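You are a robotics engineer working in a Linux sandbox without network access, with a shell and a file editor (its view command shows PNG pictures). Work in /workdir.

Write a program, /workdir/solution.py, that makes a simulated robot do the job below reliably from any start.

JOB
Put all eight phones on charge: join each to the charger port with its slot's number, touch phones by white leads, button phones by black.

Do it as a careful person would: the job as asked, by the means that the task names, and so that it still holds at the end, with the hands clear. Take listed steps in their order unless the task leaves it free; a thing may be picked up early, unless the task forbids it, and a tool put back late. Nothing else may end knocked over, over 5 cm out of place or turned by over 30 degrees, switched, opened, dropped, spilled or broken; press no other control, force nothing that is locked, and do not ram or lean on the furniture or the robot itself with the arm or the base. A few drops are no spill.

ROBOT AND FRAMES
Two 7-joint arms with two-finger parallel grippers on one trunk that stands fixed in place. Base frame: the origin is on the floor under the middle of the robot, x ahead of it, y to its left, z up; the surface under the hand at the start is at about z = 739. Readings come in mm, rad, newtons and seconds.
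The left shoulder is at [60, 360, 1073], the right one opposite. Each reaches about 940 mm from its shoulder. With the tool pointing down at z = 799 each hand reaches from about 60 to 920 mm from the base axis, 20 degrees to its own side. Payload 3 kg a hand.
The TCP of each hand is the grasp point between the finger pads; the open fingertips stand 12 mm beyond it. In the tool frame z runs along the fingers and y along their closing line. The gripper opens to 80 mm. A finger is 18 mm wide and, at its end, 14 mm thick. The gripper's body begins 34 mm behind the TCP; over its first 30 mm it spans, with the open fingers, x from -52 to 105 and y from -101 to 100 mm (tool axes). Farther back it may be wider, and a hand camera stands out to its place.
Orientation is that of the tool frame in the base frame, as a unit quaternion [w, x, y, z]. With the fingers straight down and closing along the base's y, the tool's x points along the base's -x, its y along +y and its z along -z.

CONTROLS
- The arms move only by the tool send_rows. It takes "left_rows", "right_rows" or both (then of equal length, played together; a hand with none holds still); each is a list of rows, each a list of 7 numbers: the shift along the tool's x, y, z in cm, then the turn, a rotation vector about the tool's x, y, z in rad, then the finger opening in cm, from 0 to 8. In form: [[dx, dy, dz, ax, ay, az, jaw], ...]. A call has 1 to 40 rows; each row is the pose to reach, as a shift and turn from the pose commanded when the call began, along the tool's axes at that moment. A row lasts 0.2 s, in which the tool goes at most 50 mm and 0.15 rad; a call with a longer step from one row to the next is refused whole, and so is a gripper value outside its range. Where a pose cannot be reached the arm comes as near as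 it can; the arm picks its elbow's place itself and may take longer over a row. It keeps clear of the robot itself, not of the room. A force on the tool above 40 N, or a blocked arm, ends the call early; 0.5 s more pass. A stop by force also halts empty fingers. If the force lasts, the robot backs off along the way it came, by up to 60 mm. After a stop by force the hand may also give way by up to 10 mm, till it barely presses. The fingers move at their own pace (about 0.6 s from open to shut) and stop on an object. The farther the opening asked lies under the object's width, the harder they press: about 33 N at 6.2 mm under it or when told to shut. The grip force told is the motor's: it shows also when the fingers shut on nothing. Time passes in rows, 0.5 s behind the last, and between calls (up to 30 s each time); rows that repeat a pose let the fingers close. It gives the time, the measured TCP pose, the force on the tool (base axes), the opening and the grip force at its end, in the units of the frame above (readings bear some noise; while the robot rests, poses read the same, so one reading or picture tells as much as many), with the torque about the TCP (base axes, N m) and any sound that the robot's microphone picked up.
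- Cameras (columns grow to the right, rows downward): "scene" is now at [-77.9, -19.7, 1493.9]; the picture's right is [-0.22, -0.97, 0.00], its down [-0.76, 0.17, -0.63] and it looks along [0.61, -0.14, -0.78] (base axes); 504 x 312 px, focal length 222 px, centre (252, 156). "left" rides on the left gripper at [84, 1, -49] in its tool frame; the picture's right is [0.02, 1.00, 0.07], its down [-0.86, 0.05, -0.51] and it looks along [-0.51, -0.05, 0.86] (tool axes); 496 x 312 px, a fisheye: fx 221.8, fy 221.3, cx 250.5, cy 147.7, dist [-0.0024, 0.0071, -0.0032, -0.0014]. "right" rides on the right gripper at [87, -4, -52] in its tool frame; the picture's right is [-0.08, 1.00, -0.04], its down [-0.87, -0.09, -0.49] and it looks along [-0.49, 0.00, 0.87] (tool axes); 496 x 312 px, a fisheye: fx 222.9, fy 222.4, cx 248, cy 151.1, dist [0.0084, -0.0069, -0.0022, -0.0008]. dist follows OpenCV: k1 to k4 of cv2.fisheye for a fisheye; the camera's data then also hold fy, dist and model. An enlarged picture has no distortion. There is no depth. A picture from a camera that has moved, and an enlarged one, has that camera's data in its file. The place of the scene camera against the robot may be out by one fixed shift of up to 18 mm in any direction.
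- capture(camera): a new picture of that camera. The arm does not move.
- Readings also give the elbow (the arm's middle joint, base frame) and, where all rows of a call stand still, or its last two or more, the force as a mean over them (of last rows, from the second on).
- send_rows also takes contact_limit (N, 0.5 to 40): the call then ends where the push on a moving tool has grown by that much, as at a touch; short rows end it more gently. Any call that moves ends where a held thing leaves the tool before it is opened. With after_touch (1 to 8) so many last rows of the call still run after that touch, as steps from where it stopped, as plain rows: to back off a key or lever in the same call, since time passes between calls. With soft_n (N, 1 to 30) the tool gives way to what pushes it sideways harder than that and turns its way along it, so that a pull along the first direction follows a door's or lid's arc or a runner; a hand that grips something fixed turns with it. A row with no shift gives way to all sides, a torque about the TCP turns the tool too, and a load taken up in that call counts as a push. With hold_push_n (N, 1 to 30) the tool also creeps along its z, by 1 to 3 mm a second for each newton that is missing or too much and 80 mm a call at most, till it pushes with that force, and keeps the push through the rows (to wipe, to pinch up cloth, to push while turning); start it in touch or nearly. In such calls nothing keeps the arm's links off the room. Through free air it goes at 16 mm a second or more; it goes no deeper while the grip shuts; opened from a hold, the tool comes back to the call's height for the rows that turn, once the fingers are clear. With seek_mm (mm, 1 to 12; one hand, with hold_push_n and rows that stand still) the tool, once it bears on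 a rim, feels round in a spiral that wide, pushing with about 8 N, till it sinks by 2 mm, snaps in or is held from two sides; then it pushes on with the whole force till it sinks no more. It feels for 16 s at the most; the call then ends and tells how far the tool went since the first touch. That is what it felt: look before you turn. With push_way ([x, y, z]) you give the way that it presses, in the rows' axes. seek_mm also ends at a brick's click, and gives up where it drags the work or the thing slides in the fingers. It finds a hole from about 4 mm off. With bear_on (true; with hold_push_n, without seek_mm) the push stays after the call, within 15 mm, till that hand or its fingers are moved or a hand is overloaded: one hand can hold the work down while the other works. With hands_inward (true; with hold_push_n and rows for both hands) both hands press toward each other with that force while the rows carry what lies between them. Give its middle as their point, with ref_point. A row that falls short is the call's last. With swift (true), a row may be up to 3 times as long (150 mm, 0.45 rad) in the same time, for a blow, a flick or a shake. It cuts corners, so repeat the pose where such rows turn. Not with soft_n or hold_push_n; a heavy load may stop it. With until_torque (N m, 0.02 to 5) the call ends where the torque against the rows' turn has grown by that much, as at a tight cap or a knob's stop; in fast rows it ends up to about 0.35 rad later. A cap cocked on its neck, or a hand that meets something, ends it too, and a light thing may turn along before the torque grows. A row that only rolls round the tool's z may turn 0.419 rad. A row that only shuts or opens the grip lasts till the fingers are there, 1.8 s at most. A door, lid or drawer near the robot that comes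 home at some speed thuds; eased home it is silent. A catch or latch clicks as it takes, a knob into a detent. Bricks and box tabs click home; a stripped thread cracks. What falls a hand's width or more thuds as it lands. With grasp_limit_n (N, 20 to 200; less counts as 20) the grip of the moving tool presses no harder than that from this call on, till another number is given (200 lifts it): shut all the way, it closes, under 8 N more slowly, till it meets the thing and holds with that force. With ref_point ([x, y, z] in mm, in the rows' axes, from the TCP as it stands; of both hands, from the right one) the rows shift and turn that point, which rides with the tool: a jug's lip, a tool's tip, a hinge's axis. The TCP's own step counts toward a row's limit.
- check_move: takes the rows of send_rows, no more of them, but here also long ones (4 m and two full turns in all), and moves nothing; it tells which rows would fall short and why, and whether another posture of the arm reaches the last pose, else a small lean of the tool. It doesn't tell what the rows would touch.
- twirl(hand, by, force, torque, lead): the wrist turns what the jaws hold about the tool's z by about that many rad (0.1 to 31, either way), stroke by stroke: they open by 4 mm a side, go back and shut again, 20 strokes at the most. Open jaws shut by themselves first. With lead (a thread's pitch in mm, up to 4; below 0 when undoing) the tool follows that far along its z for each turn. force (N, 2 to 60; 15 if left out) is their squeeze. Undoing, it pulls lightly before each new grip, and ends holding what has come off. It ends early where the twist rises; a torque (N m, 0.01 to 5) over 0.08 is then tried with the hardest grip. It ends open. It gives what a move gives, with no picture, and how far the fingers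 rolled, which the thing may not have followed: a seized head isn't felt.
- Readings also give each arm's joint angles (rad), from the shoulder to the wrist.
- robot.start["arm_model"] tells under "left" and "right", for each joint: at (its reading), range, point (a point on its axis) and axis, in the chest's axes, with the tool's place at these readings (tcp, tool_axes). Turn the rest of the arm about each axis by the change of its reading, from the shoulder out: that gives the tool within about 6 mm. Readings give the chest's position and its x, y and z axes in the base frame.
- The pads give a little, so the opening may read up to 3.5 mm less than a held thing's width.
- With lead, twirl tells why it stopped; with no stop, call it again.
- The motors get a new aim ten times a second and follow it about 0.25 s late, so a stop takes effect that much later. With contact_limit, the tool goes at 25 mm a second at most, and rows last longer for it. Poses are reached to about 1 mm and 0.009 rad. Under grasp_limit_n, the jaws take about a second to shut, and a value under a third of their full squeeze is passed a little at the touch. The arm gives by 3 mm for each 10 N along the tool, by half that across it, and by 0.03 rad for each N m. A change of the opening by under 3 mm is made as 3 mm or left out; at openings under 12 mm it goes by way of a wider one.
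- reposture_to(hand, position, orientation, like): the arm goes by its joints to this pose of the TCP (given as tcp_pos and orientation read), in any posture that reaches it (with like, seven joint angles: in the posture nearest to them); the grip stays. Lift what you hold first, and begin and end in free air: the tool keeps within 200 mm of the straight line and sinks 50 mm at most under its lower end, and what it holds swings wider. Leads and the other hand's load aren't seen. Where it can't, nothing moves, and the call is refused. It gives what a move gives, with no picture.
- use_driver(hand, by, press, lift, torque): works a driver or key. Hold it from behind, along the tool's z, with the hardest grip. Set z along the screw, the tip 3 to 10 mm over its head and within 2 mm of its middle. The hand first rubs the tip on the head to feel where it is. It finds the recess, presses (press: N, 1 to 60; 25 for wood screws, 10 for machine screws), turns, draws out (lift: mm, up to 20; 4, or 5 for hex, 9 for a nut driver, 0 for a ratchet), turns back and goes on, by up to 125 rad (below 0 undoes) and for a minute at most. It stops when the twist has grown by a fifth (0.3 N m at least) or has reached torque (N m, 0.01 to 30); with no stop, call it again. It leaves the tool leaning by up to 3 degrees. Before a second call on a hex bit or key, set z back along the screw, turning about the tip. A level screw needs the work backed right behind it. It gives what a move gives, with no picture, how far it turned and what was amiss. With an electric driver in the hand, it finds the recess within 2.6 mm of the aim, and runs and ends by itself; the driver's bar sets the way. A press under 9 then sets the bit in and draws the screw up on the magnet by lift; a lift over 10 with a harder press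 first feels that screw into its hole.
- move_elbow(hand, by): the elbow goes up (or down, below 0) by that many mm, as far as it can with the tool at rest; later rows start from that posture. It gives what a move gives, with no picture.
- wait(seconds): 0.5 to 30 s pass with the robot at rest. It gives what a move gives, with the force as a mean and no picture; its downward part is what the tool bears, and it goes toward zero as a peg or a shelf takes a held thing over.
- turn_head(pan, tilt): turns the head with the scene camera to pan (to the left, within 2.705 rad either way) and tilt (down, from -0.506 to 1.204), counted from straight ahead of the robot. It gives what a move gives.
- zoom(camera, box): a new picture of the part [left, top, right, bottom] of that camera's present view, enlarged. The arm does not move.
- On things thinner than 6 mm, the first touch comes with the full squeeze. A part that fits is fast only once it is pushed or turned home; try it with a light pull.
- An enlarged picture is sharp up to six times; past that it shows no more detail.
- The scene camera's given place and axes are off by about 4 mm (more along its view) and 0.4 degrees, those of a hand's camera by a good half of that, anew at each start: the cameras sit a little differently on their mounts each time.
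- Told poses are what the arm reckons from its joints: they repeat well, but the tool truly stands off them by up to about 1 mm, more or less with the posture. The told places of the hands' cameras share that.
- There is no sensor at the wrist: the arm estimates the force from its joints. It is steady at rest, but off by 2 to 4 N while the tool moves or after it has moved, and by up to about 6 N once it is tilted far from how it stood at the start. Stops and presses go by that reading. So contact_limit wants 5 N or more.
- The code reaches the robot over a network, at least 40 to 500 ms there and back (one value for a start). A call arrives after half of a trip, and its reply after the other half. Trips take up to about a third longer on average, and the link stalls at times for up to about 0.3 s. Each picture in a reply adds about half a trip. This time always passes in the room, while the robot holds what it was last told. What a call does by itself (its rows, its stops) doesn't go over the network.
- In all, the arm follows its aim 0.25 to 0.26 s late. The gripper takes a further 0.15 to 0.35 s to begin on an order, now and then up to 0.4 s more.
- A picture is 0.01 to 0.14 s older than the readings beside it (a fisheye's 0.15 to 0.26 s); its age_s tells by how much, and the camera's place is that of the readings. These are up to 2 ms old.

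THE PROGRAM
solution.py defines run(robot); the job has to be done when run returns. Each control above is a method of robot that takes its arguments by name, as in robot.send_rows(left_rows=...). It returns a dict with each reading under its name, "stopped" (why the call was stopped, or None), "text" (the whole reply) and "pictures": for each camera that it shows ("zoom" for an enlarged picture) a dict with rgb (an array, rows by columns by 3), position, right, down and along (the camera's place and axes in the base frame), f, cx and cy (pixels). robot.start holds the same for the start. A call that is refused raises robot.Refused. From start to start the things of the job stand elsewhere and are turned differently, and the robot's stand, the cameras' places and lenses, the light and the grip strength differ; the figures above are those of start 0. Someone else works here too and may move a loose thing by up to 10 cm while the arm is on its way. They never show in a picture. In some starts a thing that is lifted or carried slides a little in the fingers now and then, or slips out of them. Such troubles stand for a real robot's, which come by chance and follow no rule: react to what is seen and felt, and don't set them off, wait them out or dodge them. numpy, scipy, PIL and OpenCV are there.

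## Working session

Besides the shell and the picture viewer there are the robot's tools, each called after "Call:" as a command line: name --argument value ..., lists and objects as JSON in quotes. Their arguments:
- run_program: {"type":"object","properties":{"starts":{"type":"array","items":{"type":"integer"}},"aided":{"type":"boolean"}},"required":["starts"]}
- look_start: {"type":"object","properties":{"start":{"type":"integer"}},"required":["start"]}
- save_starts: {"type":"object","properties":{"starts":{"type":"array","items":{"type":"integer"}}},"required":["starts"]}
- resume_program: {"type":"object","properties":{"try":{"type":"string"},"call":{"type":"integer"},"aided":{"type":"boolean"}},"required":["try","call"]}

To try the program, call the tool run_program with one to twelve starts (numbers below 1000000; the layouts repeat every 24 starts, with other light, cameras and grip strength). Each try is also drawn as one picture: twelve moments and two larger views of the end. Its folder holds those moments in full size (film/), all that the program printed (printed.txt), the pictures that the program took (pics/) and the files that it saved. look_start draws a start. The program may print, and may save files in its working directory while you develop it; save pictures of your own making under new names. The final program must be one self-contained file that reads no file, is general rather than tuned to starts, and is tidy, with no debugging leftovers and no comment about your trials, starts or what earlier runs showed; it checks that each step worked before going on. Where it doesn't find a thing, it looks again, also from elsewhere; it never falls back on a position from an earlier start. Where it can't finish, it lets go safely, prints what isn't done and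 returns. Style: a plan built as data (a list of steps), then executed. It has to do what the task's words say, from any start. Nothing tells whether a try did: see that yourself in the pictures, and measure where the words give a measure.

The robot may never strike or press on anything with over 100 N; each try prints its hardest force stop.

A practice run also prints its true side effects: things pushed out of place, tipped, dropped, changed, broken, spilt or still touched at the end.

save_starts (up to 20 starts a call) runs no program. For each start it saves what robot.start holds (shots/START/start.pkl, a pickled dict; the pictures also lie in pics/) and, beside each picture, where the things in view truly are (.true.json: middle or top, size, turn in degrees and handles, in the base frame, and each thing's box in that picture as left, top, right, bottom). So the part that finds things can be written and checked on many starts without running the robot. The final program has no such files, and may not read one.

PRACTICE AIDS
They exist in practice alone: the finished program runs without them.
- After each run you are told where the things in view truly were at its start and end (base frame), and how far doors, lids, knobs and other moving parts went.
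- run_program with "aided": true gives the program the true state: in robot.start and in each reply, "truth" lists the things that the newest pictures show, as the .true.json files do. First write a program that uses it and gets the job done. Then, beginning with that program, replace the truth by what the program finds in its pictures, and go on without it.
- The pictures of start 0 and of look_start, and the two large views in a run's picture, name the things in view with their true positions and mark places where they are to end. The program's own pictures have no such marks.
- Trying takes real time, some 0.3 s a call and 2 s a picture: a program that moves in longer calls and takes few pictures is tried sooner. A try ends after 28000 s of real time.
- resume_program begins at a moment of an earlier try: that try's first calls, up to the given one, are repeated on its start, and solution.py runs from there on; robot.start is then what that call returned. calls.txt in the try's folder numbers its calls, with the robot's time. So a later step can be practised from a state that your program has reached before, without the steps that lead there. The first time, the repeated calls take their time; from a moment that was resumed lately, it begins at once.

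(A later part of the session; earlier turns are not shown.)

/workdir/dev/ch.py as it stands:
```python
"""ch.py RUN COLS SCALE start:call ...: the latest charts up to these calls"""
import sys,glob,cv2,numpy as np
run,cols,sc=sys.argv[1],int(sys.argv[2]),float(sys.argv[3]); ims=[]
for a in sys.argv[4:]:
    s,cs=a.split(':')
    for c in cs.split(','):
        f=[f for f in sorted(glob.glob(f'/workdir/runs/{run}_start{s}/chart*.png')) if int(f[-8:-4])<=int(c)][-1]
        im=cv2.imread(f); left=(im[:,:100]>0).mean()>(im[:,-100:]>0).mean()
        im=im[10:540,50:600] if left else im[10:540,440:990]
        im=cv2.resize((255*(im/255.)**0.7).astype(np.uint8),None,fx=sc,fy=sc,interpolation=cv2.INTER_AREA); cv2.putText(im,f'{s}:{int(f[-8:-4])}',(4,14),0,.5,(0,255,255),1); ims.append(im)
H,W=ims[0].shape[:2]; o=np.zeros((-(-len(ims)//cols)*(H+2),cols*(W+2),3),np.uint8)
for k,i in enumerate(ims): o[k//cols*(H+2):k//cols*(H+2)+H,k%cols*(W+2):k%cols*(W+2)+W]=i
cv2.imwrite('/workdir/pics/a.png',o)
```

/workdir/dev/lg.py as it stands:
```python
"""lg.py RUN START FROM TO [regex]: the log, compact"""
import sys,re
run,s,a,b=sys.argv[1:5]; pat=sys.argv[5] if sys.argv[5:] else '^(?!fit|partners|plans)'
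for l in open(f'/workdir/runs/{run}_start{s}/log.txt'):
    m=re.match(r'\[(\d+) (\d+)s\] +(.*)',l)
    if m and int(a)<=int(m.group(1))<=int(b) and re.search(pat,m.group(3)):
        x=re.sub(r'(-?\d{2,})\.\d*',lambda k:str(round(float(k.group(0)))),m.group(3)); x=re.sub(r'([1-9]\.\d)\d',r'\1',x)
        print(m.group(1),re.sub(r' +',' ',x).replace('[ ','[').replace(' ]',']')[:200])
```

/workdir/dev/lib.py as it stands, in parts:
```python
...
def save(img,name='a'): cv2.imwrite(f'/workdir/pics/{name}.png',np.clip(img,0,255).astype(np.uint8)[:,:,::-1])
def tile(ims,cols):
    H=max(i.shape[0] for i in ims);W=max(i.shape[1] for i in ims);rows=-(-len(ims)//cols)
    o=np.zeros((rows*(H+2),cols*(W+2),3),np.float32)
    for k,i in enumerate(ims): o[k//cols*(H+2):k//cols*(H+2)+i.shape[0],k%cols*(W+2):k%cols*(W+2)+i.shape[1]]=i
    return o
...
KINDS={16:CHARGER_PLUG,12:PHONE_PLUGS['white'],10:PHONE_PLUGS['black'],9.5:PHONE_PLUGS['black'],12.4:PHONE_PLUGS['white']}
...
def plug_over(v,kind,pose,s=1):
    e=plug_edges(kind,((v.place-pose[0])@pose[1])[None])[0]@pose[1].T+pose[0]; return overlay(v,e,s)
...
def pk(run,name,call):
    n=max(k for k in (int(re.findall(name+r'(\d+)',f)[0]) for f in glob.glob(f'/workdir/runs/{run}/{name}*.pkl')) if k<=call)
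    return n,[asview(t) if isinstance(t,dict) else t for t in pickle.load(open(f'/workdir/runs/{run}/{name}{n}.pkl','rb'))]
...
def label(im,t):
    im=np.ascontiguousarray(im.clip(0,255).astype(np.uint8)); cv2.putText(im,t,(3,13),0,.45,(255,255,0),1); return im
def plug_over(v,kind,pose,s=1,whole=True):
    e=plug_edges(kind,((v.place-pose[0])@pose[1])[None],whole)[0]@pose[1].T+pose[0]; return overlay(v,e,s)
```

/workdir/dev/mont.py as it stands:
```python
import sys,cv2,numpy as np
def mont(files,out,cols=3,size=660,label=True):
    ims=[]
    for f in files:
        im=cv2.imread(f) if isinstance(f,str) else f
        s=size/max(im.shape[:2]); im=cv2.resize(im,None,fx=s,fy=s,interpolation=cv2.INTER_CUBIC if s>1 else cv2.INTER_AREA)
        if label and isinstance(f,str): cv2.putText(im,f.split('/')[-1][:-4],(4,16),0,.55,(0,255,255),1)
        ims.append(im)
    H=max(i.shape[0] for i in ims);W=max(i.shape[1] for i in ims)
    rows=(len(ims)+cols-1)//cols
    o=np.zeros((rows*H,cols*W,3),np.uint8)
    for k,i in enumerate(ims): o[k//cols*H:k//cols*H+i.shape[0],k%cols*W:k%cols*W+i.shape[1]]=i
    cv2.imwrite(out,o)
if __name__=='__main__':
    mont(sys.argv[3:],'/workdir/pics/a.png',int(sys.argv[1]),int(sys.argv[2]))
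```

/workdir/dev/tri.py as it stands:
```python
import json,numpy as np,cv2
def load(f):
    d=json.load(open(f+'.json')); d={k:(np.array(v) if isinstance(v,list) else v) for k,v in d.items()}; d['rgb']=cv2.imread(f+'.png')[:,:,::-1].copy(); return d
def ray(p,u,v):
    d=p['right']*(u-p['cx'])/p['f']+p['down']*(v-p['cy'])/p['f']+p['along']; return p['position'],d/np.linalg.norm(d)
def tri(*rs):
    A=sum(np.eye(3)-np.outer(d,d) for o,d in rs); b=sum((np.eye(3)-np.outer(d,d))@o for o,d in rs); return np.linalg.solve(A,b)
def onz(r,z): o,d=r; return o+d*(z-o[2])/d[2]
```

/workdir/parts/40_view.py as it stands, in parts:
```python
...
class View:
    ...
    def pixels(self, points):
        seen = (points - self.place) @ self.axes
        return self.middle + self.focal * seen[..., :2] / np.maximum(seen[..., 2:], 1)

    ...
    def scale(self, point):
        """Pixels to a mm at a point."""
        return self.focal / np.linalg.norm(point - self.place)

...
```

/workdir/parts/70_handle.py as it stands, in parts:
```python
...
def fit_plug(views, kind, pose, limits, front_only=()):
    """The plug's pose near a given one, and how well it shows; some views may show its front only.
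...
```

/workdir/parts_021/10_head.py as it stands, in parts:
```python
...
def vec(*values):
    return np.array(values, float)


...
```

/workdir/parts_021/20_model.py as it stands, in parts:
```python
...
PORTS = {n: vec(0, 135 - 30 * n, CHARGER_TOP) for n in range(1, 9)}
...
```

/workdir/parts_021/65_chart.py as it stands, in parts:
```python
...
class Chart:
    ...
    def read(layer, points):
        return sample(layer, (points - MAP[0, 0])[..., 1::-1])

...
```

View /workdir/pics/a.png

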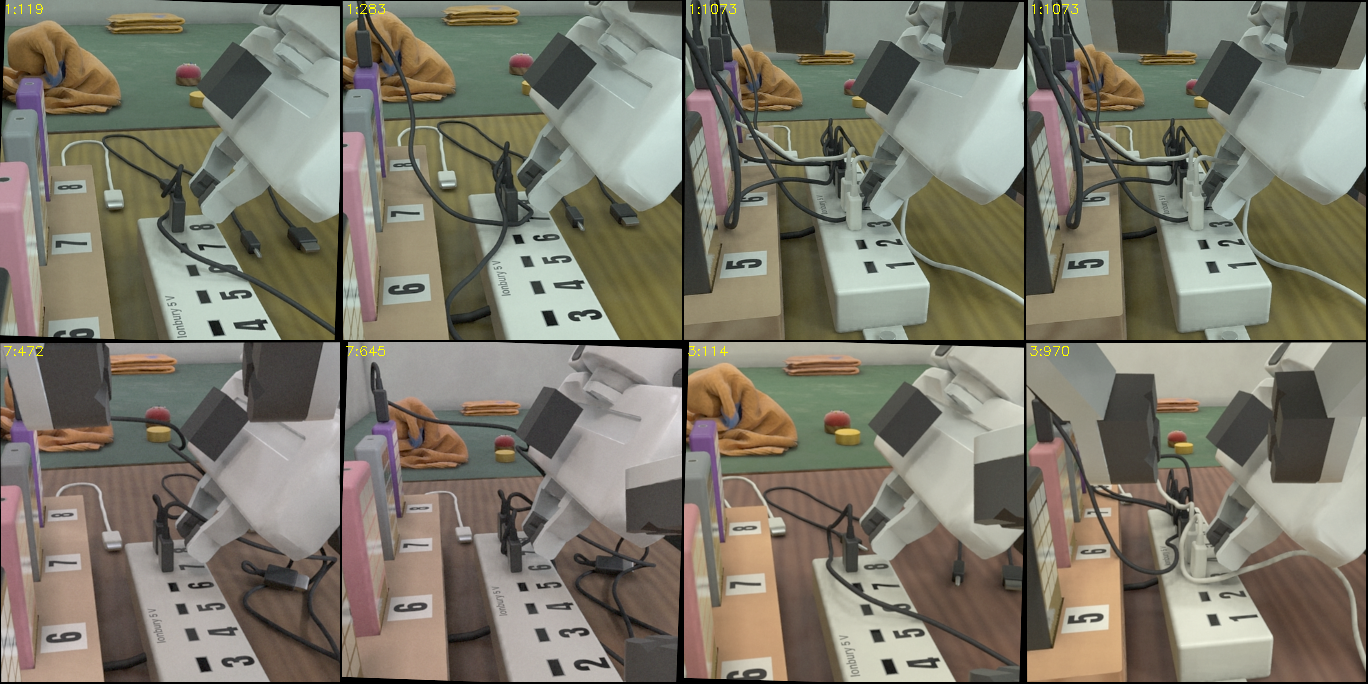

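```bash
cd /workdir && cat > /tmp/v.py <<'EOF'
exec(open('/workdir/dev/lib.py').read())
def up(v,pt,r,size):
    im=v.picture['rgb']; u=-v.axes[2,:2]; ang=np.degrees(np.arctan2(u[0],u[1])); c=v.pixels(pt)
    M=cv2.getRotationMatrix2D(tuple(c),-ang,size/(2*r*v.scale(pt))); M[:,2]+=size/2-c
    return 255*(cv2.warpAffine(im,M,(size,size),flags=cv2.INTER_CUBIC).clip(0,255)/255.)**.7
ims=[]
for s,c,n in ((1,1076,3),(7,480,7),(7,650,6)):
    v=pk(f'022_start{s}','after',c)[1][0]; ims.append(up(v,PORTS[n]+vec(-20,0,35),55,450))
for s,c in ((1,1039),(7,440),(7,615)):
    for k in (1,0):
        n,d=pk(f'022_start{s}','fit',c); n,d=pk(f'022_start{s}','fit',n-k); ims.append(label(up(d[0],d[3][0]-12*d[3][1][:,0],40,224),f'{s}:{n}'))
save(np.vstack([tile(ims[:3],3),tile(ims[3:],6)]))
EOF
python /tmp/v.py; python dev/lg.py 022 7 197 456 '^(?!fit|partners|plans|push|mouth|front|rock)'
```

```text
197 STEP connect 7 1
204 plugs [(16, -105, 92, -84, 0.98), (9.5, -63, 97, -84, 0.97)]
204 far end [-90 215 0.]
206 reach left black 16 [-105 90 4.5] -84 hold -2.0 0 -0.10 to [-98 142 452]
211 lies black 16 0.50 [-104 92 5.6] [-83 -0.52 1.9]
214 touch 2.8 [1.4 0.16 -0.8]
216 closed left None 15 31 [0.06 0.41 -0.4]
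229 offered [-120 68 435] 15 [0.37 -0.38 0.17 2.5 1.4 1.3 -1.1]
236 closed right 16 15 31 [0.96 -3.4 -1.]
256 watch 1.4 [41 185 199] [-0.35 0.21 0.84 2.3 0.54 0.67 -1.7]
265 probe (0, 0) -0.78 [-3.2 4.0 14] [-0.18 -0.06 0.78]
268 no snap, sunk -2.2
274 probe (0, 0) -3.2 [0.02 5.6 20] [0.1 -0.22 3.2]
277 no snap, sunk -3.9
283 probe (1.3, 0) -1.4 [-5.1 4.0 16] [0.71 0.42 1.4]
286 no snap, sunk -3.1
292 probe (-1.3, 0) -2.1 [0.6 5.7 21] [-0.78 -0.41 2.1]
295 no snap, sunk -3.3
301 probe (0, 1.2) -0.84 [-0.44 5.1 15] [-0.09 2.8 0.84]
304 no snap, sunk -1.3
310 probe (0, -1.2) -4.0 [-3.2 9.1 17] [-0.33 -1.0 4.]
313 no snap, sunk -5.0
319 probe (2.6, 0) -3.8 [-4.3 3.3 17] [2.0 -0.69 3.8]
322 no snap, sunk -4.1
328 probe (-2.6, 0) -1.6 [-0.91 4.9 18] [-3.2 0.36 1.6]
331 no snap, sunk -3.3
333 SETBACK the plug does not go in
335 PUT DOWN right 15 [-100 -75 0.]
341 setback the plug does not go in
341 STEP connect 7 1
349 plugs [(9.5, -112, 120, 90, 0.96)]
355 plugs [(9.5, -113, 121, 90, 0.92), (16, -113, -82, -158, 0.79)]
363 plugs [(16, -120, -115, 122, 0.97), (16, -108, -203, 98, 0.91), (9.5, -84, -93, 122, 0.88), (9.5, -67, -198, 98, 0.84), (9.5, -112, -71, -158, 0.75), (16, -57, 99, 12, 0.75)]
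373 reach left black 16 [-114 -125 4.5] 122 hold 11 0 -0.25 to [-90 200 14]
373 move_lead left black 16
378 lies black 16 0.51 [-119 -116 5.1] [122 -5.6 1.7]
381 touch 0.70 [-0.17 -0.32 0.4]
383 closed left None 15 31 [-0.11 -0.92 -1.1]
406 plugs [(16, -88, 213, 82, 0.97), (9.5, -112, 120, 90, 0.96), (9.5, -86, -60, -22, 0.9)]
406 far end [-60 215 0.]
409 reach left black 16 [-88 215 4.5] 82 hold -2.0 0 -0.10 to [-98 142 452]
414 lies black 16 0.50 [-86 212 6.2] [82 -0.03 0.28]
417 touch 1.2 [-0.17 -1.2 0.1]
419 closed left None 15 31 [0.39 0.14 -2.3]
429 offered [-120 68 435] 15 [-1.2 0.94 2.0 2.5 0.76 0.58 -0.81]
436 closed right 16 15 31 [-0.11 -2.8 -1.8]
456 watch 1.4 [41 185 199] [-0.32 0.21 0.81 2.3 0.54 0.67 -1.7]
```

View /workdir/pics/a.png

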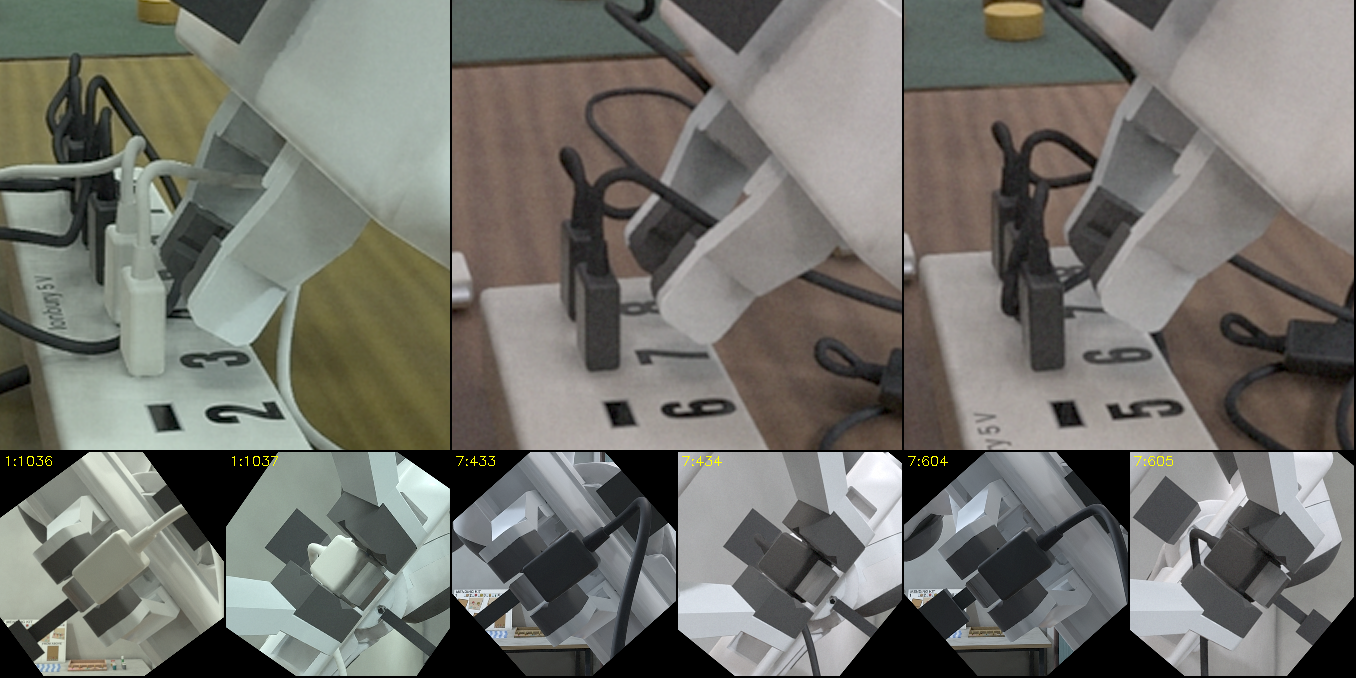

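```bash
cd /workdir && cat > dev/sv.py <<'EOF'
"""sv.py RUN COLS SIZE R start:call,...: sight pictures upright, with overlays"""
exec(open('/workdir/dev/lib.py').read())
def up(v,im,sc,pt,r,size):
    u=-v.axes[2,:2]; ang=np.degrees(np.arctan2(u[0],u[1])); c=(v.pixels(pt)+.5)*sc-.5
    M=cv2.getRotationMatrix2D(tuple(c),-ang,size/(2*r*v.scale(pt)*sc)); M[:,2]+=size/2-c
    return 255*(cv2.warpAffine(im,M,(size,size),flags=cv2.INTER_LINEAR).clip(0,255)/255.)**.75
run,cols,size,r=sys.argv[1],int(sys.argv[2]),int(sys.argv[3]),float(sys.argv[4]); ims=[]; mode=sys.argv.pop() if ':' not in sys.argv[-1] else ''
for a in sys.argv[5:]:
    s,cs=a.split(':')
    for c in cs.split(','):
        n,d=pk(f'{run}_start{s}','fit',int(c)); *views,w,found,pose,lim=d; k=KINDS[w]
        if mode=='refit': found=fit_plug(views,k,pose,lim,views[1:])[0]
        for v in views:
            mid=found[0]+0*found[1][:,0]; sc=max(1,size/(2*r*v.scale(mid)))
            im=cv2.resize(v.picture['rgb'],None,fx=sc,fy=sc,interpolation=cv2.INTER_CUBIC) if mode=='raw' else plug_over(v,k,found,sc,v is views[0])
            ims.append(label(up(v,im,sc,mid,r,size),f'{s}:{n}'))
save(tile(ims,cols))
EOF
for a in "1 192 379" "1 1290 1353" "3 1000 1051" "3 1420 1495" "6 400 480" "6 1060 1124" "7 150 197" "7 1300 1390" "7 1580 1647" "7 1790 1849"; do echo "== $a"; python dev/lg.py 022 $a 'probe|SEATED|no snap' | sed -E 's/\] \[.*/]/' | tr '\n' ';'; echo; done
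```

```text
== 1 192 379
261 probe (0, 0) 0.33 [-0.46 -4.3 18];264 no snap, sunk -1.4;270 probe (0, 0) 0.37 [0.08 -2.1 18];273 no snap, sunk -3.7;279 probe (1.3, 0) 1.4 [-6.4 6.9 10];280 SEATED 16 (1.3, 0) 3.1 10 [0.66 2.0 -3.1];350 probe (0, 0) -0.01 [0.18 -0.41 16];353 no snap, sunk -0.19;359 probe (0, 0) 0.63 [0.38 -0.32 16];362 no snap, sunk 0.46;368 probe (1.3, 0) 4.8 [-0.71 -0.16 2.6];374 SEATED 9.5 (1.3, 0) 13 14 [0.4 0.09 -13];
== 1 1290 1353
1337 probe (0, 0) -0.02 [-0.35 -0.88 13];1340 no snap, sunk 0.46;1346 probe (0, 0) 1.8 [-1.0 -3.6 9.7];1348 SEATED 12 (0, 0) 5.4 13 [-0.62 -0.16 -5.4];
== 3 1000 1051
1033 probe (0, 0) -0.25 [-1.8 1.8 13];1036 no snap, sunk 0.51;1042 probe (0, 0) 2.6 [-0.96 0.84 8.4];1046 SEATED 12 (0, 0) 6.5 15 [0.72 -0.08 -6.5];
== 3 1420 1495
1473 probe (0, 0) 0.71 [-1.7 -1.1 9.1];1476 no snap, sunk 0.13;1482 probe (0, 0) 1.3 [0.24 2.3 8.3];1484 SEATED 12 (0, 0) 4.8 11 [0.03 0.39 -4.8];
== 6 400 480
442 probe (0, 0) 0.67 [4.0 -0.33 4.2];445 no snap, sunk 1.3;451 probe (0, 0) 0.86 [-0.9 2.3 9.];454 no snap, sunk 1.9;460 probe (1.3, 0) 2.5 [-5.7 -0.05 12];465 SEATED 16 (1.3, 0) 7.6 18 [2.4 -0.2 -7.6];
== 6 1060 1124
1107 probe (0, 0) 1.0 [-0.19 -0.31 6.9];1110 no snap, sunk 1.5;1116 probe (0, 0) 1.3 [-0. 0.1 7.9];1119 SEATED 12 (0, 0) 5.4 18 [-0.5 0.09 -5.4];
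== 7 150 197
171 probe (0, 0) 1.3 [-1.5 0.74 13];181 no snap, sunk 0.65;187 probe (0, 0) 4.1 [-0.63 2.1 3.8];192 SEATED 9.5 (0, 0) 13 14 [0.04 0.45 -13];
== 7 1300 1390
1329 probe (0, 0) -0.37 [-3.5 0.24 17];1332 no snap, sunk -2.3;1338 probe (0, 0) -0.12 [-2.7 -0.18 18];1341 no snap, sunk -1.7;1347 probe (1.3, 0) -0.10 [-1.9 1.1 15];1350 no snap, sunk -1.9;1356 probe (-1.3, 0) -0.48 [-0.14 0.39 15];1359 no snap, sunk -1.7;1365 probe (0, 1.2) 3.2 [-2.0 -0.81 7.6];1368 SEATED 16 (0, 1.2) 8.4 12 [0.02 0.41 -8.4];
== 7 1580 1647
1629 probe (0, 0) -1.1 [-1.9 2.7 17];1632 no snap, sunk -0.53;1638 probe (0, 0) 1.8 [-2.7 1.9 10];1642 SEATED 12 (0, 0) 5.9 19 [-0.06 -0.19 -5.9];
== 7 1790 1849
1823 probe (0, 0) 1.1 [-2.1 0.58 12];1826 no snap, sunk 0.90;1832 probe (0, 0) 0.74 [-1.4 0.75 12];1835 no snap, sunk 1.6;1841 probe (1.3, 0) 1.6 [-2.8 1.5 7.];1844 SEATED 12 (1.3, 0) 5.7 16 [1.5 0.28 -5.7];
```

```bash
cd /workdir && python dev/sv.py 022 6 230 26 7:262,275,1326 1:258,276,347,1334 6:439,1104 3:1030 7:1820,168
```

```text
(no output)
```

View /workdir/pics/a.png

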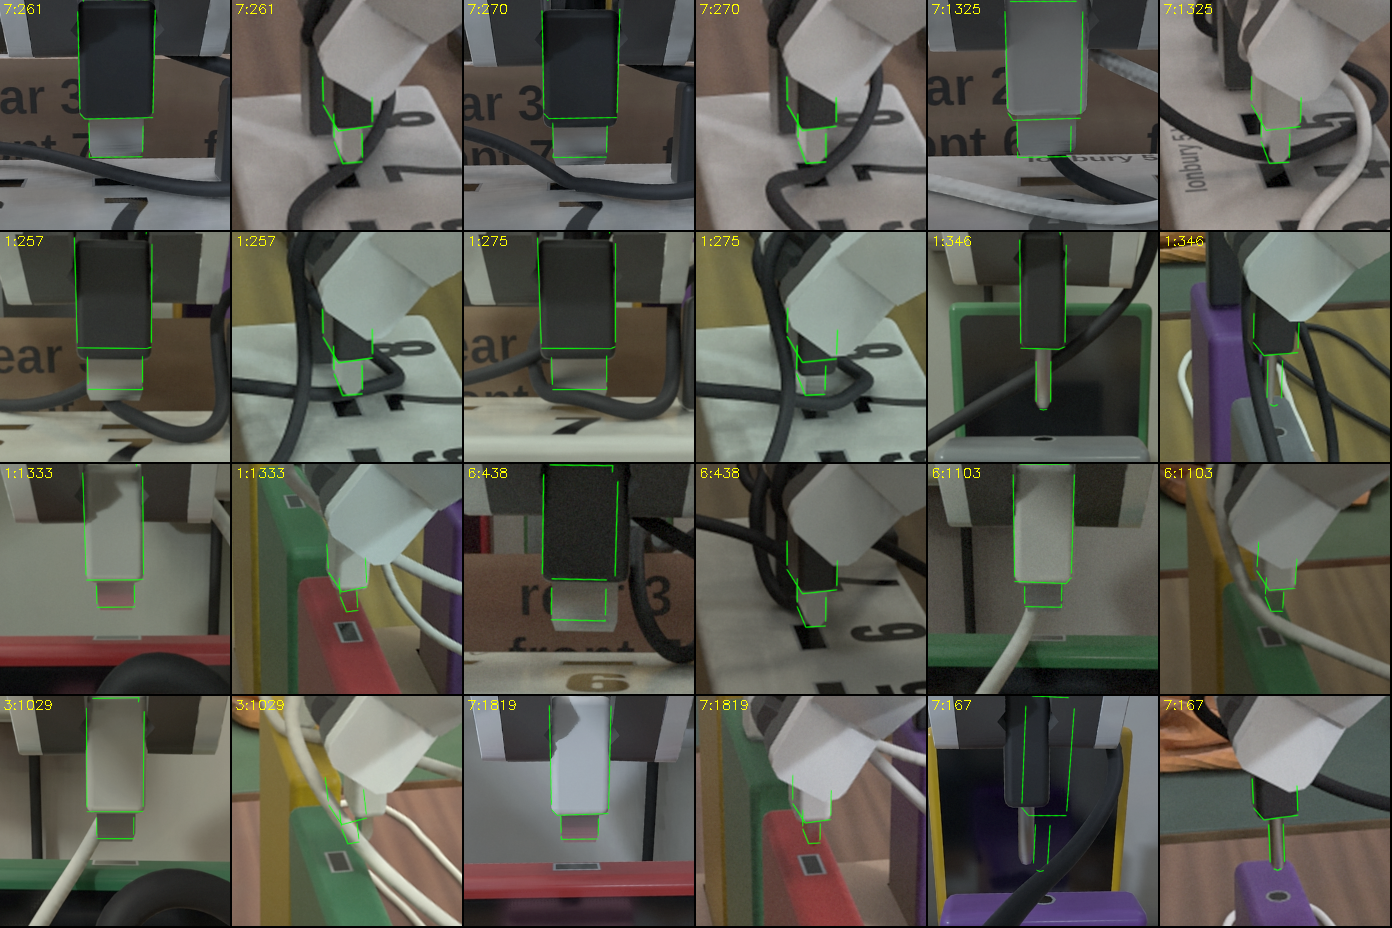

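```bash
cd /workdir && cat > /tmp/m.py <<'EOF'
import glob,re,numpy as np
np.set_printoptions(precision=2,suppress=True,linewidth=170)
D=[]
for f in glob.glob('runs/022_start*/log.txt'):
    L=open(f).read().split('\n')
    for i,l in enumerate(L[:-2]):
        if 'mouth' in l and 'mouth' in L[i+1]:
            w=float(L[i+2].split('fit')[1].split()[1])
            for k in (0,1): D.append([w,k]+[float(x) for x in re.findall(r'-?\d+\.\d*',L[i+k].split('mouth')[1])])
D=np.array(D)
for w in (16,12.5,9.5):
  for k in (0,1):
    d=D[(D[:,0]==w)&(D[:,1]==k)]
    for lo,hi in ((0,.35),(.35,.45),(.45,.55),(.55,1)):
        e=d[(d[:,5]>lo)&(d[:,5]<=hi)]
        if len(e): print(w,k,lo,len(e),'med',np.median(e[:,2:5],0),'sd',e[:,2:5].std(0),'max',np.abs(e[:,2:5]).max(0))
EOF
python /tmp/m.py; python dev/ch.py 022 5 0.5 6:1131,1156,1200,1245,1290,1325,1400,1480,1560,1700 7:726,780,810,900,1250;  python dev/lg.py 022 6 1124 1500 'reach|plugs|SETB|closed'
```

```text
16 0 0 4 med [ 0.41 -0.11 -0.26] sd [0.39 0.18 1.25] max [0.91 0.47 2.08]
16 0 0.35 16 med [ 0.12 -0.98  2.21] sd [2.26 0.99 1.91] max [5.48 2.93 3.63]
16 0 0.45 10 med [ 0.76 -0.4   0.98] sd [3.47 1.16 1.74] max [8.72 3.25 4.2 ]
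16 0 0.55 48 med [ 0.9  -0.17  0.11] sd [3.08 0.54 0.77] max [18.74  1.55  2.06]
16 1 0 1 med [-0.95  0.77 -1.13] sd [0. 0. 0.] max [0.95 0.77 1.13]
16 1 0.35 6 med [-0.38 -0.82 -0.47] sd [0.41 1.28 0.6 ] max [1.02 2.44 1.49]
16 1 0.45 18 med [-0.71 -1.02 -0.1 ] sd [1.23 7.58 3.66] max [ 5.21 33.93 16.07]
16 1 0.55 53 med [ 0.35 -0.5   0.13] sd [0.54 0.61 0.6 ] max [1.23 2.08 1.75]
12.5 0 0 7 med [ 0.29 -1.07  0.5 ] sd [0.34 2.74 1.75] max [0.74 4.47 3.33]
12.5 0 0.35 6 med [ 1.   -0.14  0.02] sd [0.9  0.36 0.39] max [2.37 0.67 0.6 ]
12.5 0 0.45 15 med [0.19 0.14 0.12] sd [1.82 0.38 0.53] max [6.66 0.65 1.35]
12.5 0 0.55 5 med [ 1.45 -0.26  0.33] sd [0.58 0.55 0.21] max [2.09 0.81 0.57]
12.5 1 0 5 med [-0.83 -0.97  2.18] sd [2.77 0.27 0.92] max [4.41 1.2  3.99]
12.5 1 0.45 5 med [ 0.5  -0.45 -0.41] sd [0.46 0.14 0.05] max [1.22 0.73 0.44]
12.5 1 0.55 23 med [ 0.06 -0.24 -0.55] sd [0.59 0.39 0.46] max [1.45 0.91 1.21]
9.5 0 0 1 med [-0.07  4.54  1.19] sd [0. 0. 0.] max [0.07 4.54 1.19]
9.5 0 0.35 1 med [ 0.97 -0.35  0.04] sd [0. 0. 0.] max [0.97 0.35 0.04]
9.5 0 0.55 29 med [ 0.81  0.22 -0.23] sd [4.09 0.3  1.87] max [17.14  0.79  7.  ]
9.5 1 0 1 med [ 0.94 -0.61 -0.39] sd [0. 0. 0.] max [0.94 0.61 0.39]
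9.5 1 0.35 3 med [ 0.68 -0.55 -0.73] sd [0.56 0.31 0.09] max [1.5  1.2  0.83]
9.5 1 0.45 9 med [ 0.08 -1.39 -0.83] sd [0.3  0.36 0.22] max [0.4  1.64 1.19]
9.5 1 0.55 18 med [-0.25 -1.   -1.08] sd [0.54 0.66 0.42] max [0.95 2.15 1.38]
1132 plugs [(16, 238, -230, 92, 0.98), (12, 279, -227, 92, 0.97)]
1142 reach right white 16 [239 -318 4.5] 96 hold 88 1.0 -0.45 to [88 -399 15]
1147 closed right None 0.00 33 [0.54 1.4 2.3]
1147 SETBACK the fingers do not hold what they should
1156 plugs [(16, 150, -298, 158, 0.96), (12, 279, -226, 98, 0.94)]
1167 reach right white 16 [160 -302 4.5] 158 hold 11 3.1 0 to [-90 199 12]
1177 closed right None 15 42 [1.0 0.75 -1.2]
1205 plugs [(12, -85, 357, 118, 0.99), (12, -78, -79, -60, 0.97), (16, -85, 216, 74, 0.97), (12, 24, 297, 58, 0.89)]
1209 reach right white 16 [-101 163 4.5] 68 hold 56 0.00 0 to [-120 206 12]
1214 closed right None 1.5 42 [1.5 2.3 -0.2]
1243 plugs [(12, -85, 355, 102, 0.91), (12, 26, 289, 52, 0.88)]
1249 plugs [(12, -87, 356, 102, 0.92), (12, 23, 290, 54, 0.89)]
1257 plugs [(12, 21, -433, -6, 0.98), (12, -37, -249, 76, 0.82)]
1263 plugs [(16, -38, -252, 70, 0.96), (12, 21, -435, -6, 0.95)]
1274 reach right white 16 [-42 -262 4.5] 70 hold 11 3.1 0 to [-90 79 12]
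1284 closed right None 17 42 [0.82 1.8 -0.6]
1309 plugs [(16, -87, 88, 84, 0.93), (12, -85, 355, 102, 0.91), (12, 26, 289, 52, 0.88)]
1311 reach left white 16 [-106 13 4.5] 24 hold 80 3.1 0 to [-120 210 12]
1316 closed left None 0.00 31 [-1.5 0.83 0.1]
1316 SETBACK the fingers do not hold what they should
1326 plugs [(12, -105, -167, -58, 0.97), (16, -70, 91, 60, 0.77)]
1332 plugs [(12, -106, -168, -60, 0.94), (16, -73, 86, 56, 0.8)]
1340 plugs [(16, -70, 80, 74, 0.92), (12, -84, 355, 102, 0.92), (12, 27, 288, 50, 0.88)]
1343 reach left white 16 [-83 34 4.5] 72 hold 48 2.3 -0.25 to [-119 199 14]
1348 closed left None 0.00 32 [-0.26 1.4 1.9]
1348 SETBACK the fingers do not hold what they should
1358 plugs [(12, -105, -167, -58, 0.98), (16, -70, 90, 62, 0.77)]
1364 plugs [(12, -106, -168, -60, 0.94), (16, -72, 86, 58, 0.81)]
1372 plugs [(16, -70, 80, 76, 0.93), (12, -84, 355, 102, 0.91), (12, 27, 288, 50, 0.88)]
1375 reach left white 16 [-140 18 4.5] -16 hold 120 3.1 0 to [-120 210 12]
1380 closed left None 1.5 42 [-1.0 -0.25 0.3]
1402 plugs [(12, -80, 355, 108, 0.99), (12, 23, 294, 52, 0.91)]
1409 plugs [(12, -82, 356, 108, 0.97), (12, 18, 297, 56, 0.87)]
1417 plugs []
1423 plugs []
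1427 reach left white 12 [-77 345 3.5] 108 hold 11 0 0 to [0. 226 12]
1437 closed left None 12 42 [-2.4 1.1 0.9]
1464 plugs [(12, 7, 219, -42, 0.94), (12, 11, 397, 52, 0.91)]
1470 plugs [(12, 6, 218, -42, 0.96), (12, 8, 400, 56, 0.89)]
1478 plugs []
1484 plugs []
1488 reach left white 12 [-30 250 3.5] -38 hold 48 3.1 0 to [-50 263 12]
1493 closed left None 2.4 42 [-2.1 -0.19 2.]
```

View /workdir/pics/a.png

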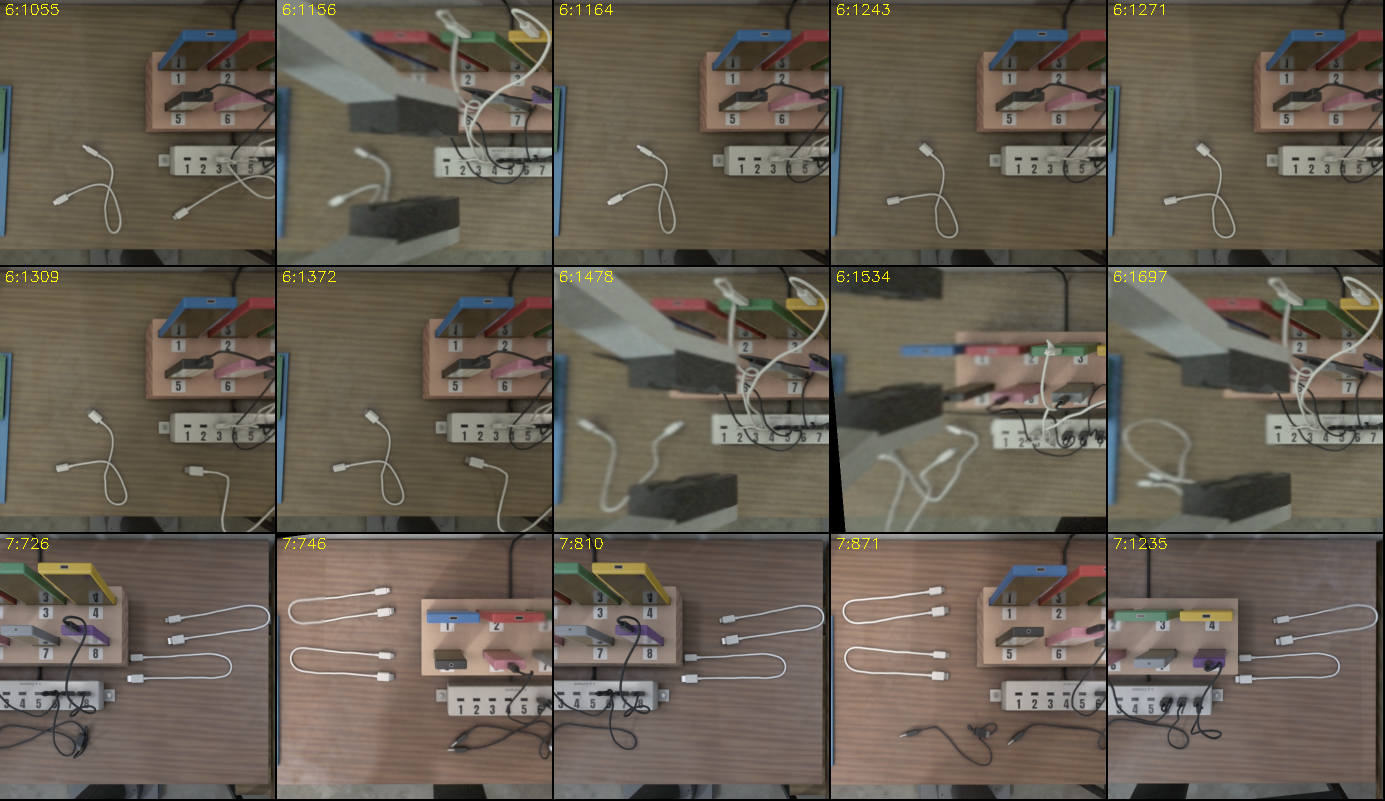

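```bash
cd /workdir && P='^(?!fit|partners|push|mouth|rock|from)'; python dev/lg.py 022 6 265 295 "$P"; echo; python dev/lg.py 022 6 876 1012 'reach|plugs|SETB|closed|FORCE|lies|offered'; echo; python dev/lg.py 022 3 1395 1425 "$P"; echo;  python dev/lg.py 022 7 1243 1258 "$P"; echo; python dev/lg.py 022 7 1849 1935 "$P" | cut -c1-150; grep -h "lies white 12" runs/022*/log.txt | sed 's/.*\] \[//' | awk '{printf "%s ", $NF}'
```

```text
270 plugs [(9.5, -119, 132, 110, 0.94), (9.5, -156, -104, -182, 0.8)]
270 free end [-119 132 4.5] 110 off [-29 -83 4.5]
270 front 9.5 [-119 132 4.5] 110 [(0, 30), (0, 26), (0, 16), (0, 16), (0, 9)]
270 plans left [0.19 0.27 0.29]
273 reach left black 9.5 [-120 134 4.5] 110 hold -2.0 0 -0.10 to [-98 114 247]
278 lies black 9.5 0.43 [-119 132 6.6] [110 -2.3 -5.3]
281 touch 0.53 [-2.6 0.99 1.3]
283 closed left None 8.7 42 [-2.1 1.1 1.1]
291 FORCE [-8.1 3.6 -2.]
291 offered [-120 41 230] 8.4 [-0.05 0.05 0.61 2.5 1.6 1.2 -1.6]
291 plans right [0.17 0.18 0.24]

883 plugs [(12, 258, 111, -80, 0.98), (12, 219, 102, -82, 0.82)]
889 plugs [(12, 257, 111, -82, 0.98), (16, 215, 105, -82, 0.97)]
893 reach left white 16 [189 263 4.5] -84 hold 160 3.6 0 to [-90 270 12]
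898 closed left None 1.5 42 [-3.0 0.07 0.7]
920 plugs [(12, -85, 356, 118, 0.98), (12, 24, 297, 58, 0.89)]
926 plugs [(12, -86, 356, 118, 0.98), (12, 19, 299, 62, 0.87)]
934 plugs [(12, 76, -226, 96, 0.98), (16, 34, -231, 96, 0.98), (12, 279, -228, 92, 0.94), (16, 237, -230, 92, 0.94)]
945 reach right white 16 [35 -242 4.5] 96 hold 11 0 0 to [-90 139 12]
950 lies white 16 0.62 [34 -231 7.5] [97 -5.5 -1.2]
955 closed right None 15 42 [2.0 0.49 -1.7]
981 plugs [(12, -85, 356, 118, 0.98), (16, -84, 154, 62, 0.98), (12, 24, 297, 58, 0.89)]
984 reach left white 16 [-83 156 4.5] 62 hold -2.0 0 -0.10 to [-98 114 452]
989 lies white 16 0.63 [-83 155 5.3] [63 8.9 -1.6]
994 closed left None 15 42 [-1.5 1.4 1.4]
1004 FORCE [-8.5 2.4 -1.8]
1004 offered [-120 41 435] 15 [0.23 -0.32 0.27 2.3 1.3 1.4 -1.0]
1011 closed right 16 15 42 [0.02 -2.7 0.3]

1398 plugs [(12, -96, 295, 120, 0.83), (12, 18, 439, 8, 0.77)]
1398 free end [-96 295 3.5] 120 off [-6.3 -100 3.5]
1398 front 12 [-96 295 3.5] 120 [(0, 57), (0, 81), (0, 95), (0, 54), (0, 96)]
1398 plans left [0.23 0.31 0.33]
1400 reach left white 12 [-97 296 3.5] 120 hold -2.0 0 -0.10 to [-98 113 248]
1405 lies white 12 0.53 [-94 293 5.8] [118 15 -84]
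1408 touch 0.66 [0.81 -0.14 0.4]
1410 closed left None 7.1 28 [0.1 0.01 0.2]
1410 ROLLED -90
1411 SETBACK the hands can't meet
1411 PUT DOWN left 7.1 [-90 395 0.]
1416 setback the hands can't meet
1416 STEP connect 1 -1
1422 plugs [(12, 7, 310, 62, 0.98), (12, 17, 439, 8, 0.77)]
1422 free end [7.2 310 3.5] 62 off [97 -85 3.5]
1422 front 12 [7.2 310 3.5] 62 [(0, 44), (0, 66), (0, 50), (0, 50), (0, 38)]
1422 plans left [0.14 0.14 0.16]
1424 reach left white 12 [8.2 311 3.5] 62 hold -2.0 0 -0.10 to [-98 113 248]

1245 lies black 9.5 0.43 [-84 106 5.9] [130 2.0 91]
1248 touch 0.85 [0.11 -0.09 0.3]
1250 closed left None 8.6 31 [1.4 -1.2 0.3]
1256 STOPPED reposture_to stopped (left hand): the held thing left the tool; the commanded pose is now the measured one
1256 HEARD reposture_to thud
1256 SETBACK the hand was stopped with the lead
1258 setback the hand was stopped with the lead
1258 STEP connect 4 1

1849 STEP connect 1 -1
1857 plugs []
1863 plugs []
1870 plugs [(12, 76, 241, -94, 0.94), (12, 32, 245, -98, 0.76)]
1876 plugs [(12, 76, 242, -94, 0.96), (12, 31, 246, -98, 0.77)]
1876 plans left [0.16 0.18 0.2]
1879 reach left white 12 [77 253 3.5] -94 hold 11 3.1 0 to [-90 221 12]
1879 move_lead left white 12
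1884 lies white 12 0.59 [77 240 3.3] [-94 0.85 3.8]
1887 touch 0.65 [0.72 0.78 0.]
1889 closed left None 12 31 [0.4 0.04 -0.3]
1911 plugs [(16, -144, 405, 166, 0.97), (12, -96, 206, -116, 0.94), (16, -136, -90, 28, 0.76)]
1911 far end [-90 395 0.]
1911 front 16 [-144 405 4.5] 166 [(0, 11), (0, 11), (0, 14), (0, 14), (0, 14)]
1911 plans left [1.1 1.2 1.2]
1911 plans left []
1911 plans left [0.97 1.0 1.0]
1911 plans left []
1912 REFUSED reposture_to it found no way there; nothing moved
1912 edge_over 23 [156 23] [-0. -0.08 0.02 0. 0.03 -0.07 -0.]
1913 SHORT clock: 2596
1914 REFUSED reposture_to it found no way there; nothing moved
1914 edge_over 21 [24 21] [-0.26 -0.65 0.43 0.03 0.49 -0.62 -0.23]
1915 SHORT clock: 2597
1916 REFUSED reposture_to it found no way there; nothing moved
1916 edge_over 21 [24 21] [-0.26 -0.65 0.43 0.03 0.49 -0.62 -0.23]
1917 SHORT clock: 2598
1918 REFUSED reposture_to it found no way there; nothing moved
1918 edge_over 21 [24 21] [-0.26 -0.65 0.43 0.03 0.49 -0.62 -0.23]
1919 SHORT clock: 2599
1922 REFUSED reposture_to it found no way there; nothing moved
1922 edge_over 30 [107 30] [-0.44 0.62 0.64 0.03 0.64 -0.61 -0.35]
1925 REFUSED reposture_to it found no way there; nothing moved
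1925 edge_over 41 [112 41] [-1.1 1.2 1.9 0.02 2.1 -1.2 -1.1]
1928 REFUSED reposture_to it found no way there; nothing moved
1928 edge_over 23 [100 23] [-0.3 -0.78 0.51 0.03 0.58 -0.75 -0.26]
1929 SHORT clock: 2625
1930 REFUSED reposture_to it found no way there; nothing moved
1930 edge_over 21 [24 21] [-0.26 -0.75 0.45 0.03 0.52 -0.73 -0.23]
1931 SHORT clock: 2626
1932 REFUSED reposture_to it found no way there; nothing moved
1932 edge_over 21 [24 21] [-0.26 -0.75 0.45 0.03 0.52 -0.73 -0.23]
1933 SHORT clock: 2627
1934 REFUSED reposture_to it found no way there; nothing moved
1934 edge_over 21 [24 21] [-0.26 -0.75 0.45 0.03 0.52 -0.73 -0.23]
1935 SHORT clock: 2628
73.95] 6.47] -8.69] -82.67] 2.07] 0.08] 4.99] -83.76] -1.19] ] -0.08] -0.07] 3.12] -0.55] 0.] -0.79] 9.04] -2.79] 3.82] ] 
```

```bash
cd /workdir && python dev/ch.py 022 5 0.5 6:1402,1464,1520,1580,1635,1685,1740 7:828,900,950,1000,1050,1100,1160,1200;  python dev/lg.py 022 6 1500 1756 'reach|plugs \[\(|closed'; python dev/lg.py 022 7 790 1040 'reach|plugs \[\(|closed'
```

```text
1514 plugs [(12, 7, 410, 48, 0.98), (12, -46, 226, -48, 0.93), (12, 5, 224, 66, 0.88), (12, -41, 376, 58, 0.79)]
1520 plugs [(12, -47, 226, -44, 0.98), (12, 5, 411, 50, 0.97), (12, 0, 225, 72, 0.9), (12, -46, 378, 62, 0.84)]
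1539 reach left white 12 [-55 234 3.5] -44 hold 11 0 0 to [-120 161 12]
1549 closed left None 12 42 [-1.9 1.4 1.9]
1572 plugs [(12, 7, 410, 48, 0.97), (12, -110, 392, 86, 0.92), (12, -118, 147, -52, 0.9), (12, 4, 224, 68, 0.88)]
1578 plugs [(12, 6, 411, 50, 0.97), (12, -119, 149, -48, 0.94), (12, -114, 396, 88, 0.92), (12, 0, 226, 72, 0.9)]
1596 reach left white 12 [-0.03 402 3.5] 48 hold 11 3.1 0 to [-120 101 12]
1606 closed left None 11 42 [-1.9 1.0 1.1]
1648 plugs [(12, -124, 93, -120, 0.95), (12, -110, 393, 86, 0.92), (12, -67, 373, 62, 0.91), (12, -117, 147, -50, 0.89)]
1654 plugs [(12, -119, 148, -48, 0.94), (12, -126, 94, -118, 0.93), (12, -114, 396, 88, 0.92), (12, -75, 376, 72, 0.86)]
1657 reach left white 12 [-71 162 3.5] -144 hold 88 0.00 0 to [-90 270 12]
1662 closed left None 1.2 42 [-2.1 0.91 2.3]
1683 plugs [(12, -110, 393, 86, 0.92), (12, -109, 242, -90, 0.9), (12, -91, 372, 72, 0.9), (12, -117, 147, -50, 0.9)]
1689 plugs [(12, -118, 149, -46, 0.94), (12, -114, 396, 88, 0.92), (12, -110, 243, -90, 0.87)]
1708 reach left white 12 [-151 183 3.5] -48 hold 48 3.1 0 to [-90 258 12]
1713 closed left None 0.00 30 [-0.39 -0.32 1.4]
1737 plugs [(12, -110, 393, 86, 0.92), (12, -125, 134, -60, 0.92), (12, -109, 242, -92, 0.91), (12, -91, 372, 72, 0.9)]
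1743 plugs [(12, -127, 135, -56, 0.93), (12, -115, 396, 88, 0.92), (12, -111, 242, -92, 0.87)]
1746 reach left white 12 [-133 144 3.5] -56 hold 11 3.1 0 to [-90 221 12]
790 reach left black 16 [-97 348 4.5] -82 hold -2.0 0 -0.10 to [-98 142 452]
800 closed left None 0.00 0.0 [1.4 -0.15 -0.1]
810 plugs [(16, -92, 103, 130, 0.8)]
816 plugs [(9.5, -94, 107, 130, 0.91)]
824 plugs [(9.5, -89, 189, -96, 0.96), (9.5, -93, 105, 128, 0.96), (16, -109, 359, -92, 0.88)]
828 reach left black 16 [-109 370 4.5] -92 hold 11 3.1 0 to [-90 161 12]
838 closed left None 17 31 [0.37 -0.67 0.9]
871 plugs [(9.5, -93, 105, 128, 0.95), (9.5, -82, 319, 106, 0.95), (16, -81, 159, -108, 0.84)]
876 reach right black 16 [-100 226 4.5] 39 hold 104 0.00 0 to [-120 270 12]
881 closed right None 2.0 31 [0.33 0.74 1.5]
907 plugs [(9.5, -94, 105, 130, 0.95), (9.5, -65, 198, -34, 0.95), (16, -114, 352, -54, 0.85)]
911 reach right black 16 [-120 361 4.5] -54 hold 11 0 0 to [-120 221 12]
921 closed right None 15 31 [0.12 -0.19 -0.3]
945 plugs [(9.5, -47, 324, 142, 0.96), (9.5, -94, 105, 130, 0.95), (16, -123, 212, -52, 0.81)]
951 plugs [(9.5, -95, 106, 130, 0.95), (9.5, -49, 325, 142, 0.95), (16, -125, 213, -52, 0.83)]
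954 reach left black 16 [-132 222 4.5] -52 hold 11 3.1 0 to [-50 226 12]
964 closed left None 15 26 [0.52 -1.1 0.4]
986 plugs [(9.5, -46, 295, 146, 0.96), (9.5, -93, 105, 130, 0.95), (16, -61, 218, -54, 0.81)]
992 plugs [(9.5, -48, 296, 146, 0.95), (9.5, -95, 105, 130, 0.94), (16, -64, 218, -56, 0.81)]
1000 plugs [(16, -134, 102, 166, 0.81)]
1006 plugs [(9.5, -94, 106, 130, 0.91)]
1010 reach left black 9.5 [-37 289 4.5] 146 hold 11 0 0 to [-120 161 12]
1020 closed left None 8.6 31 [0.82 -0.12 0.5]
```

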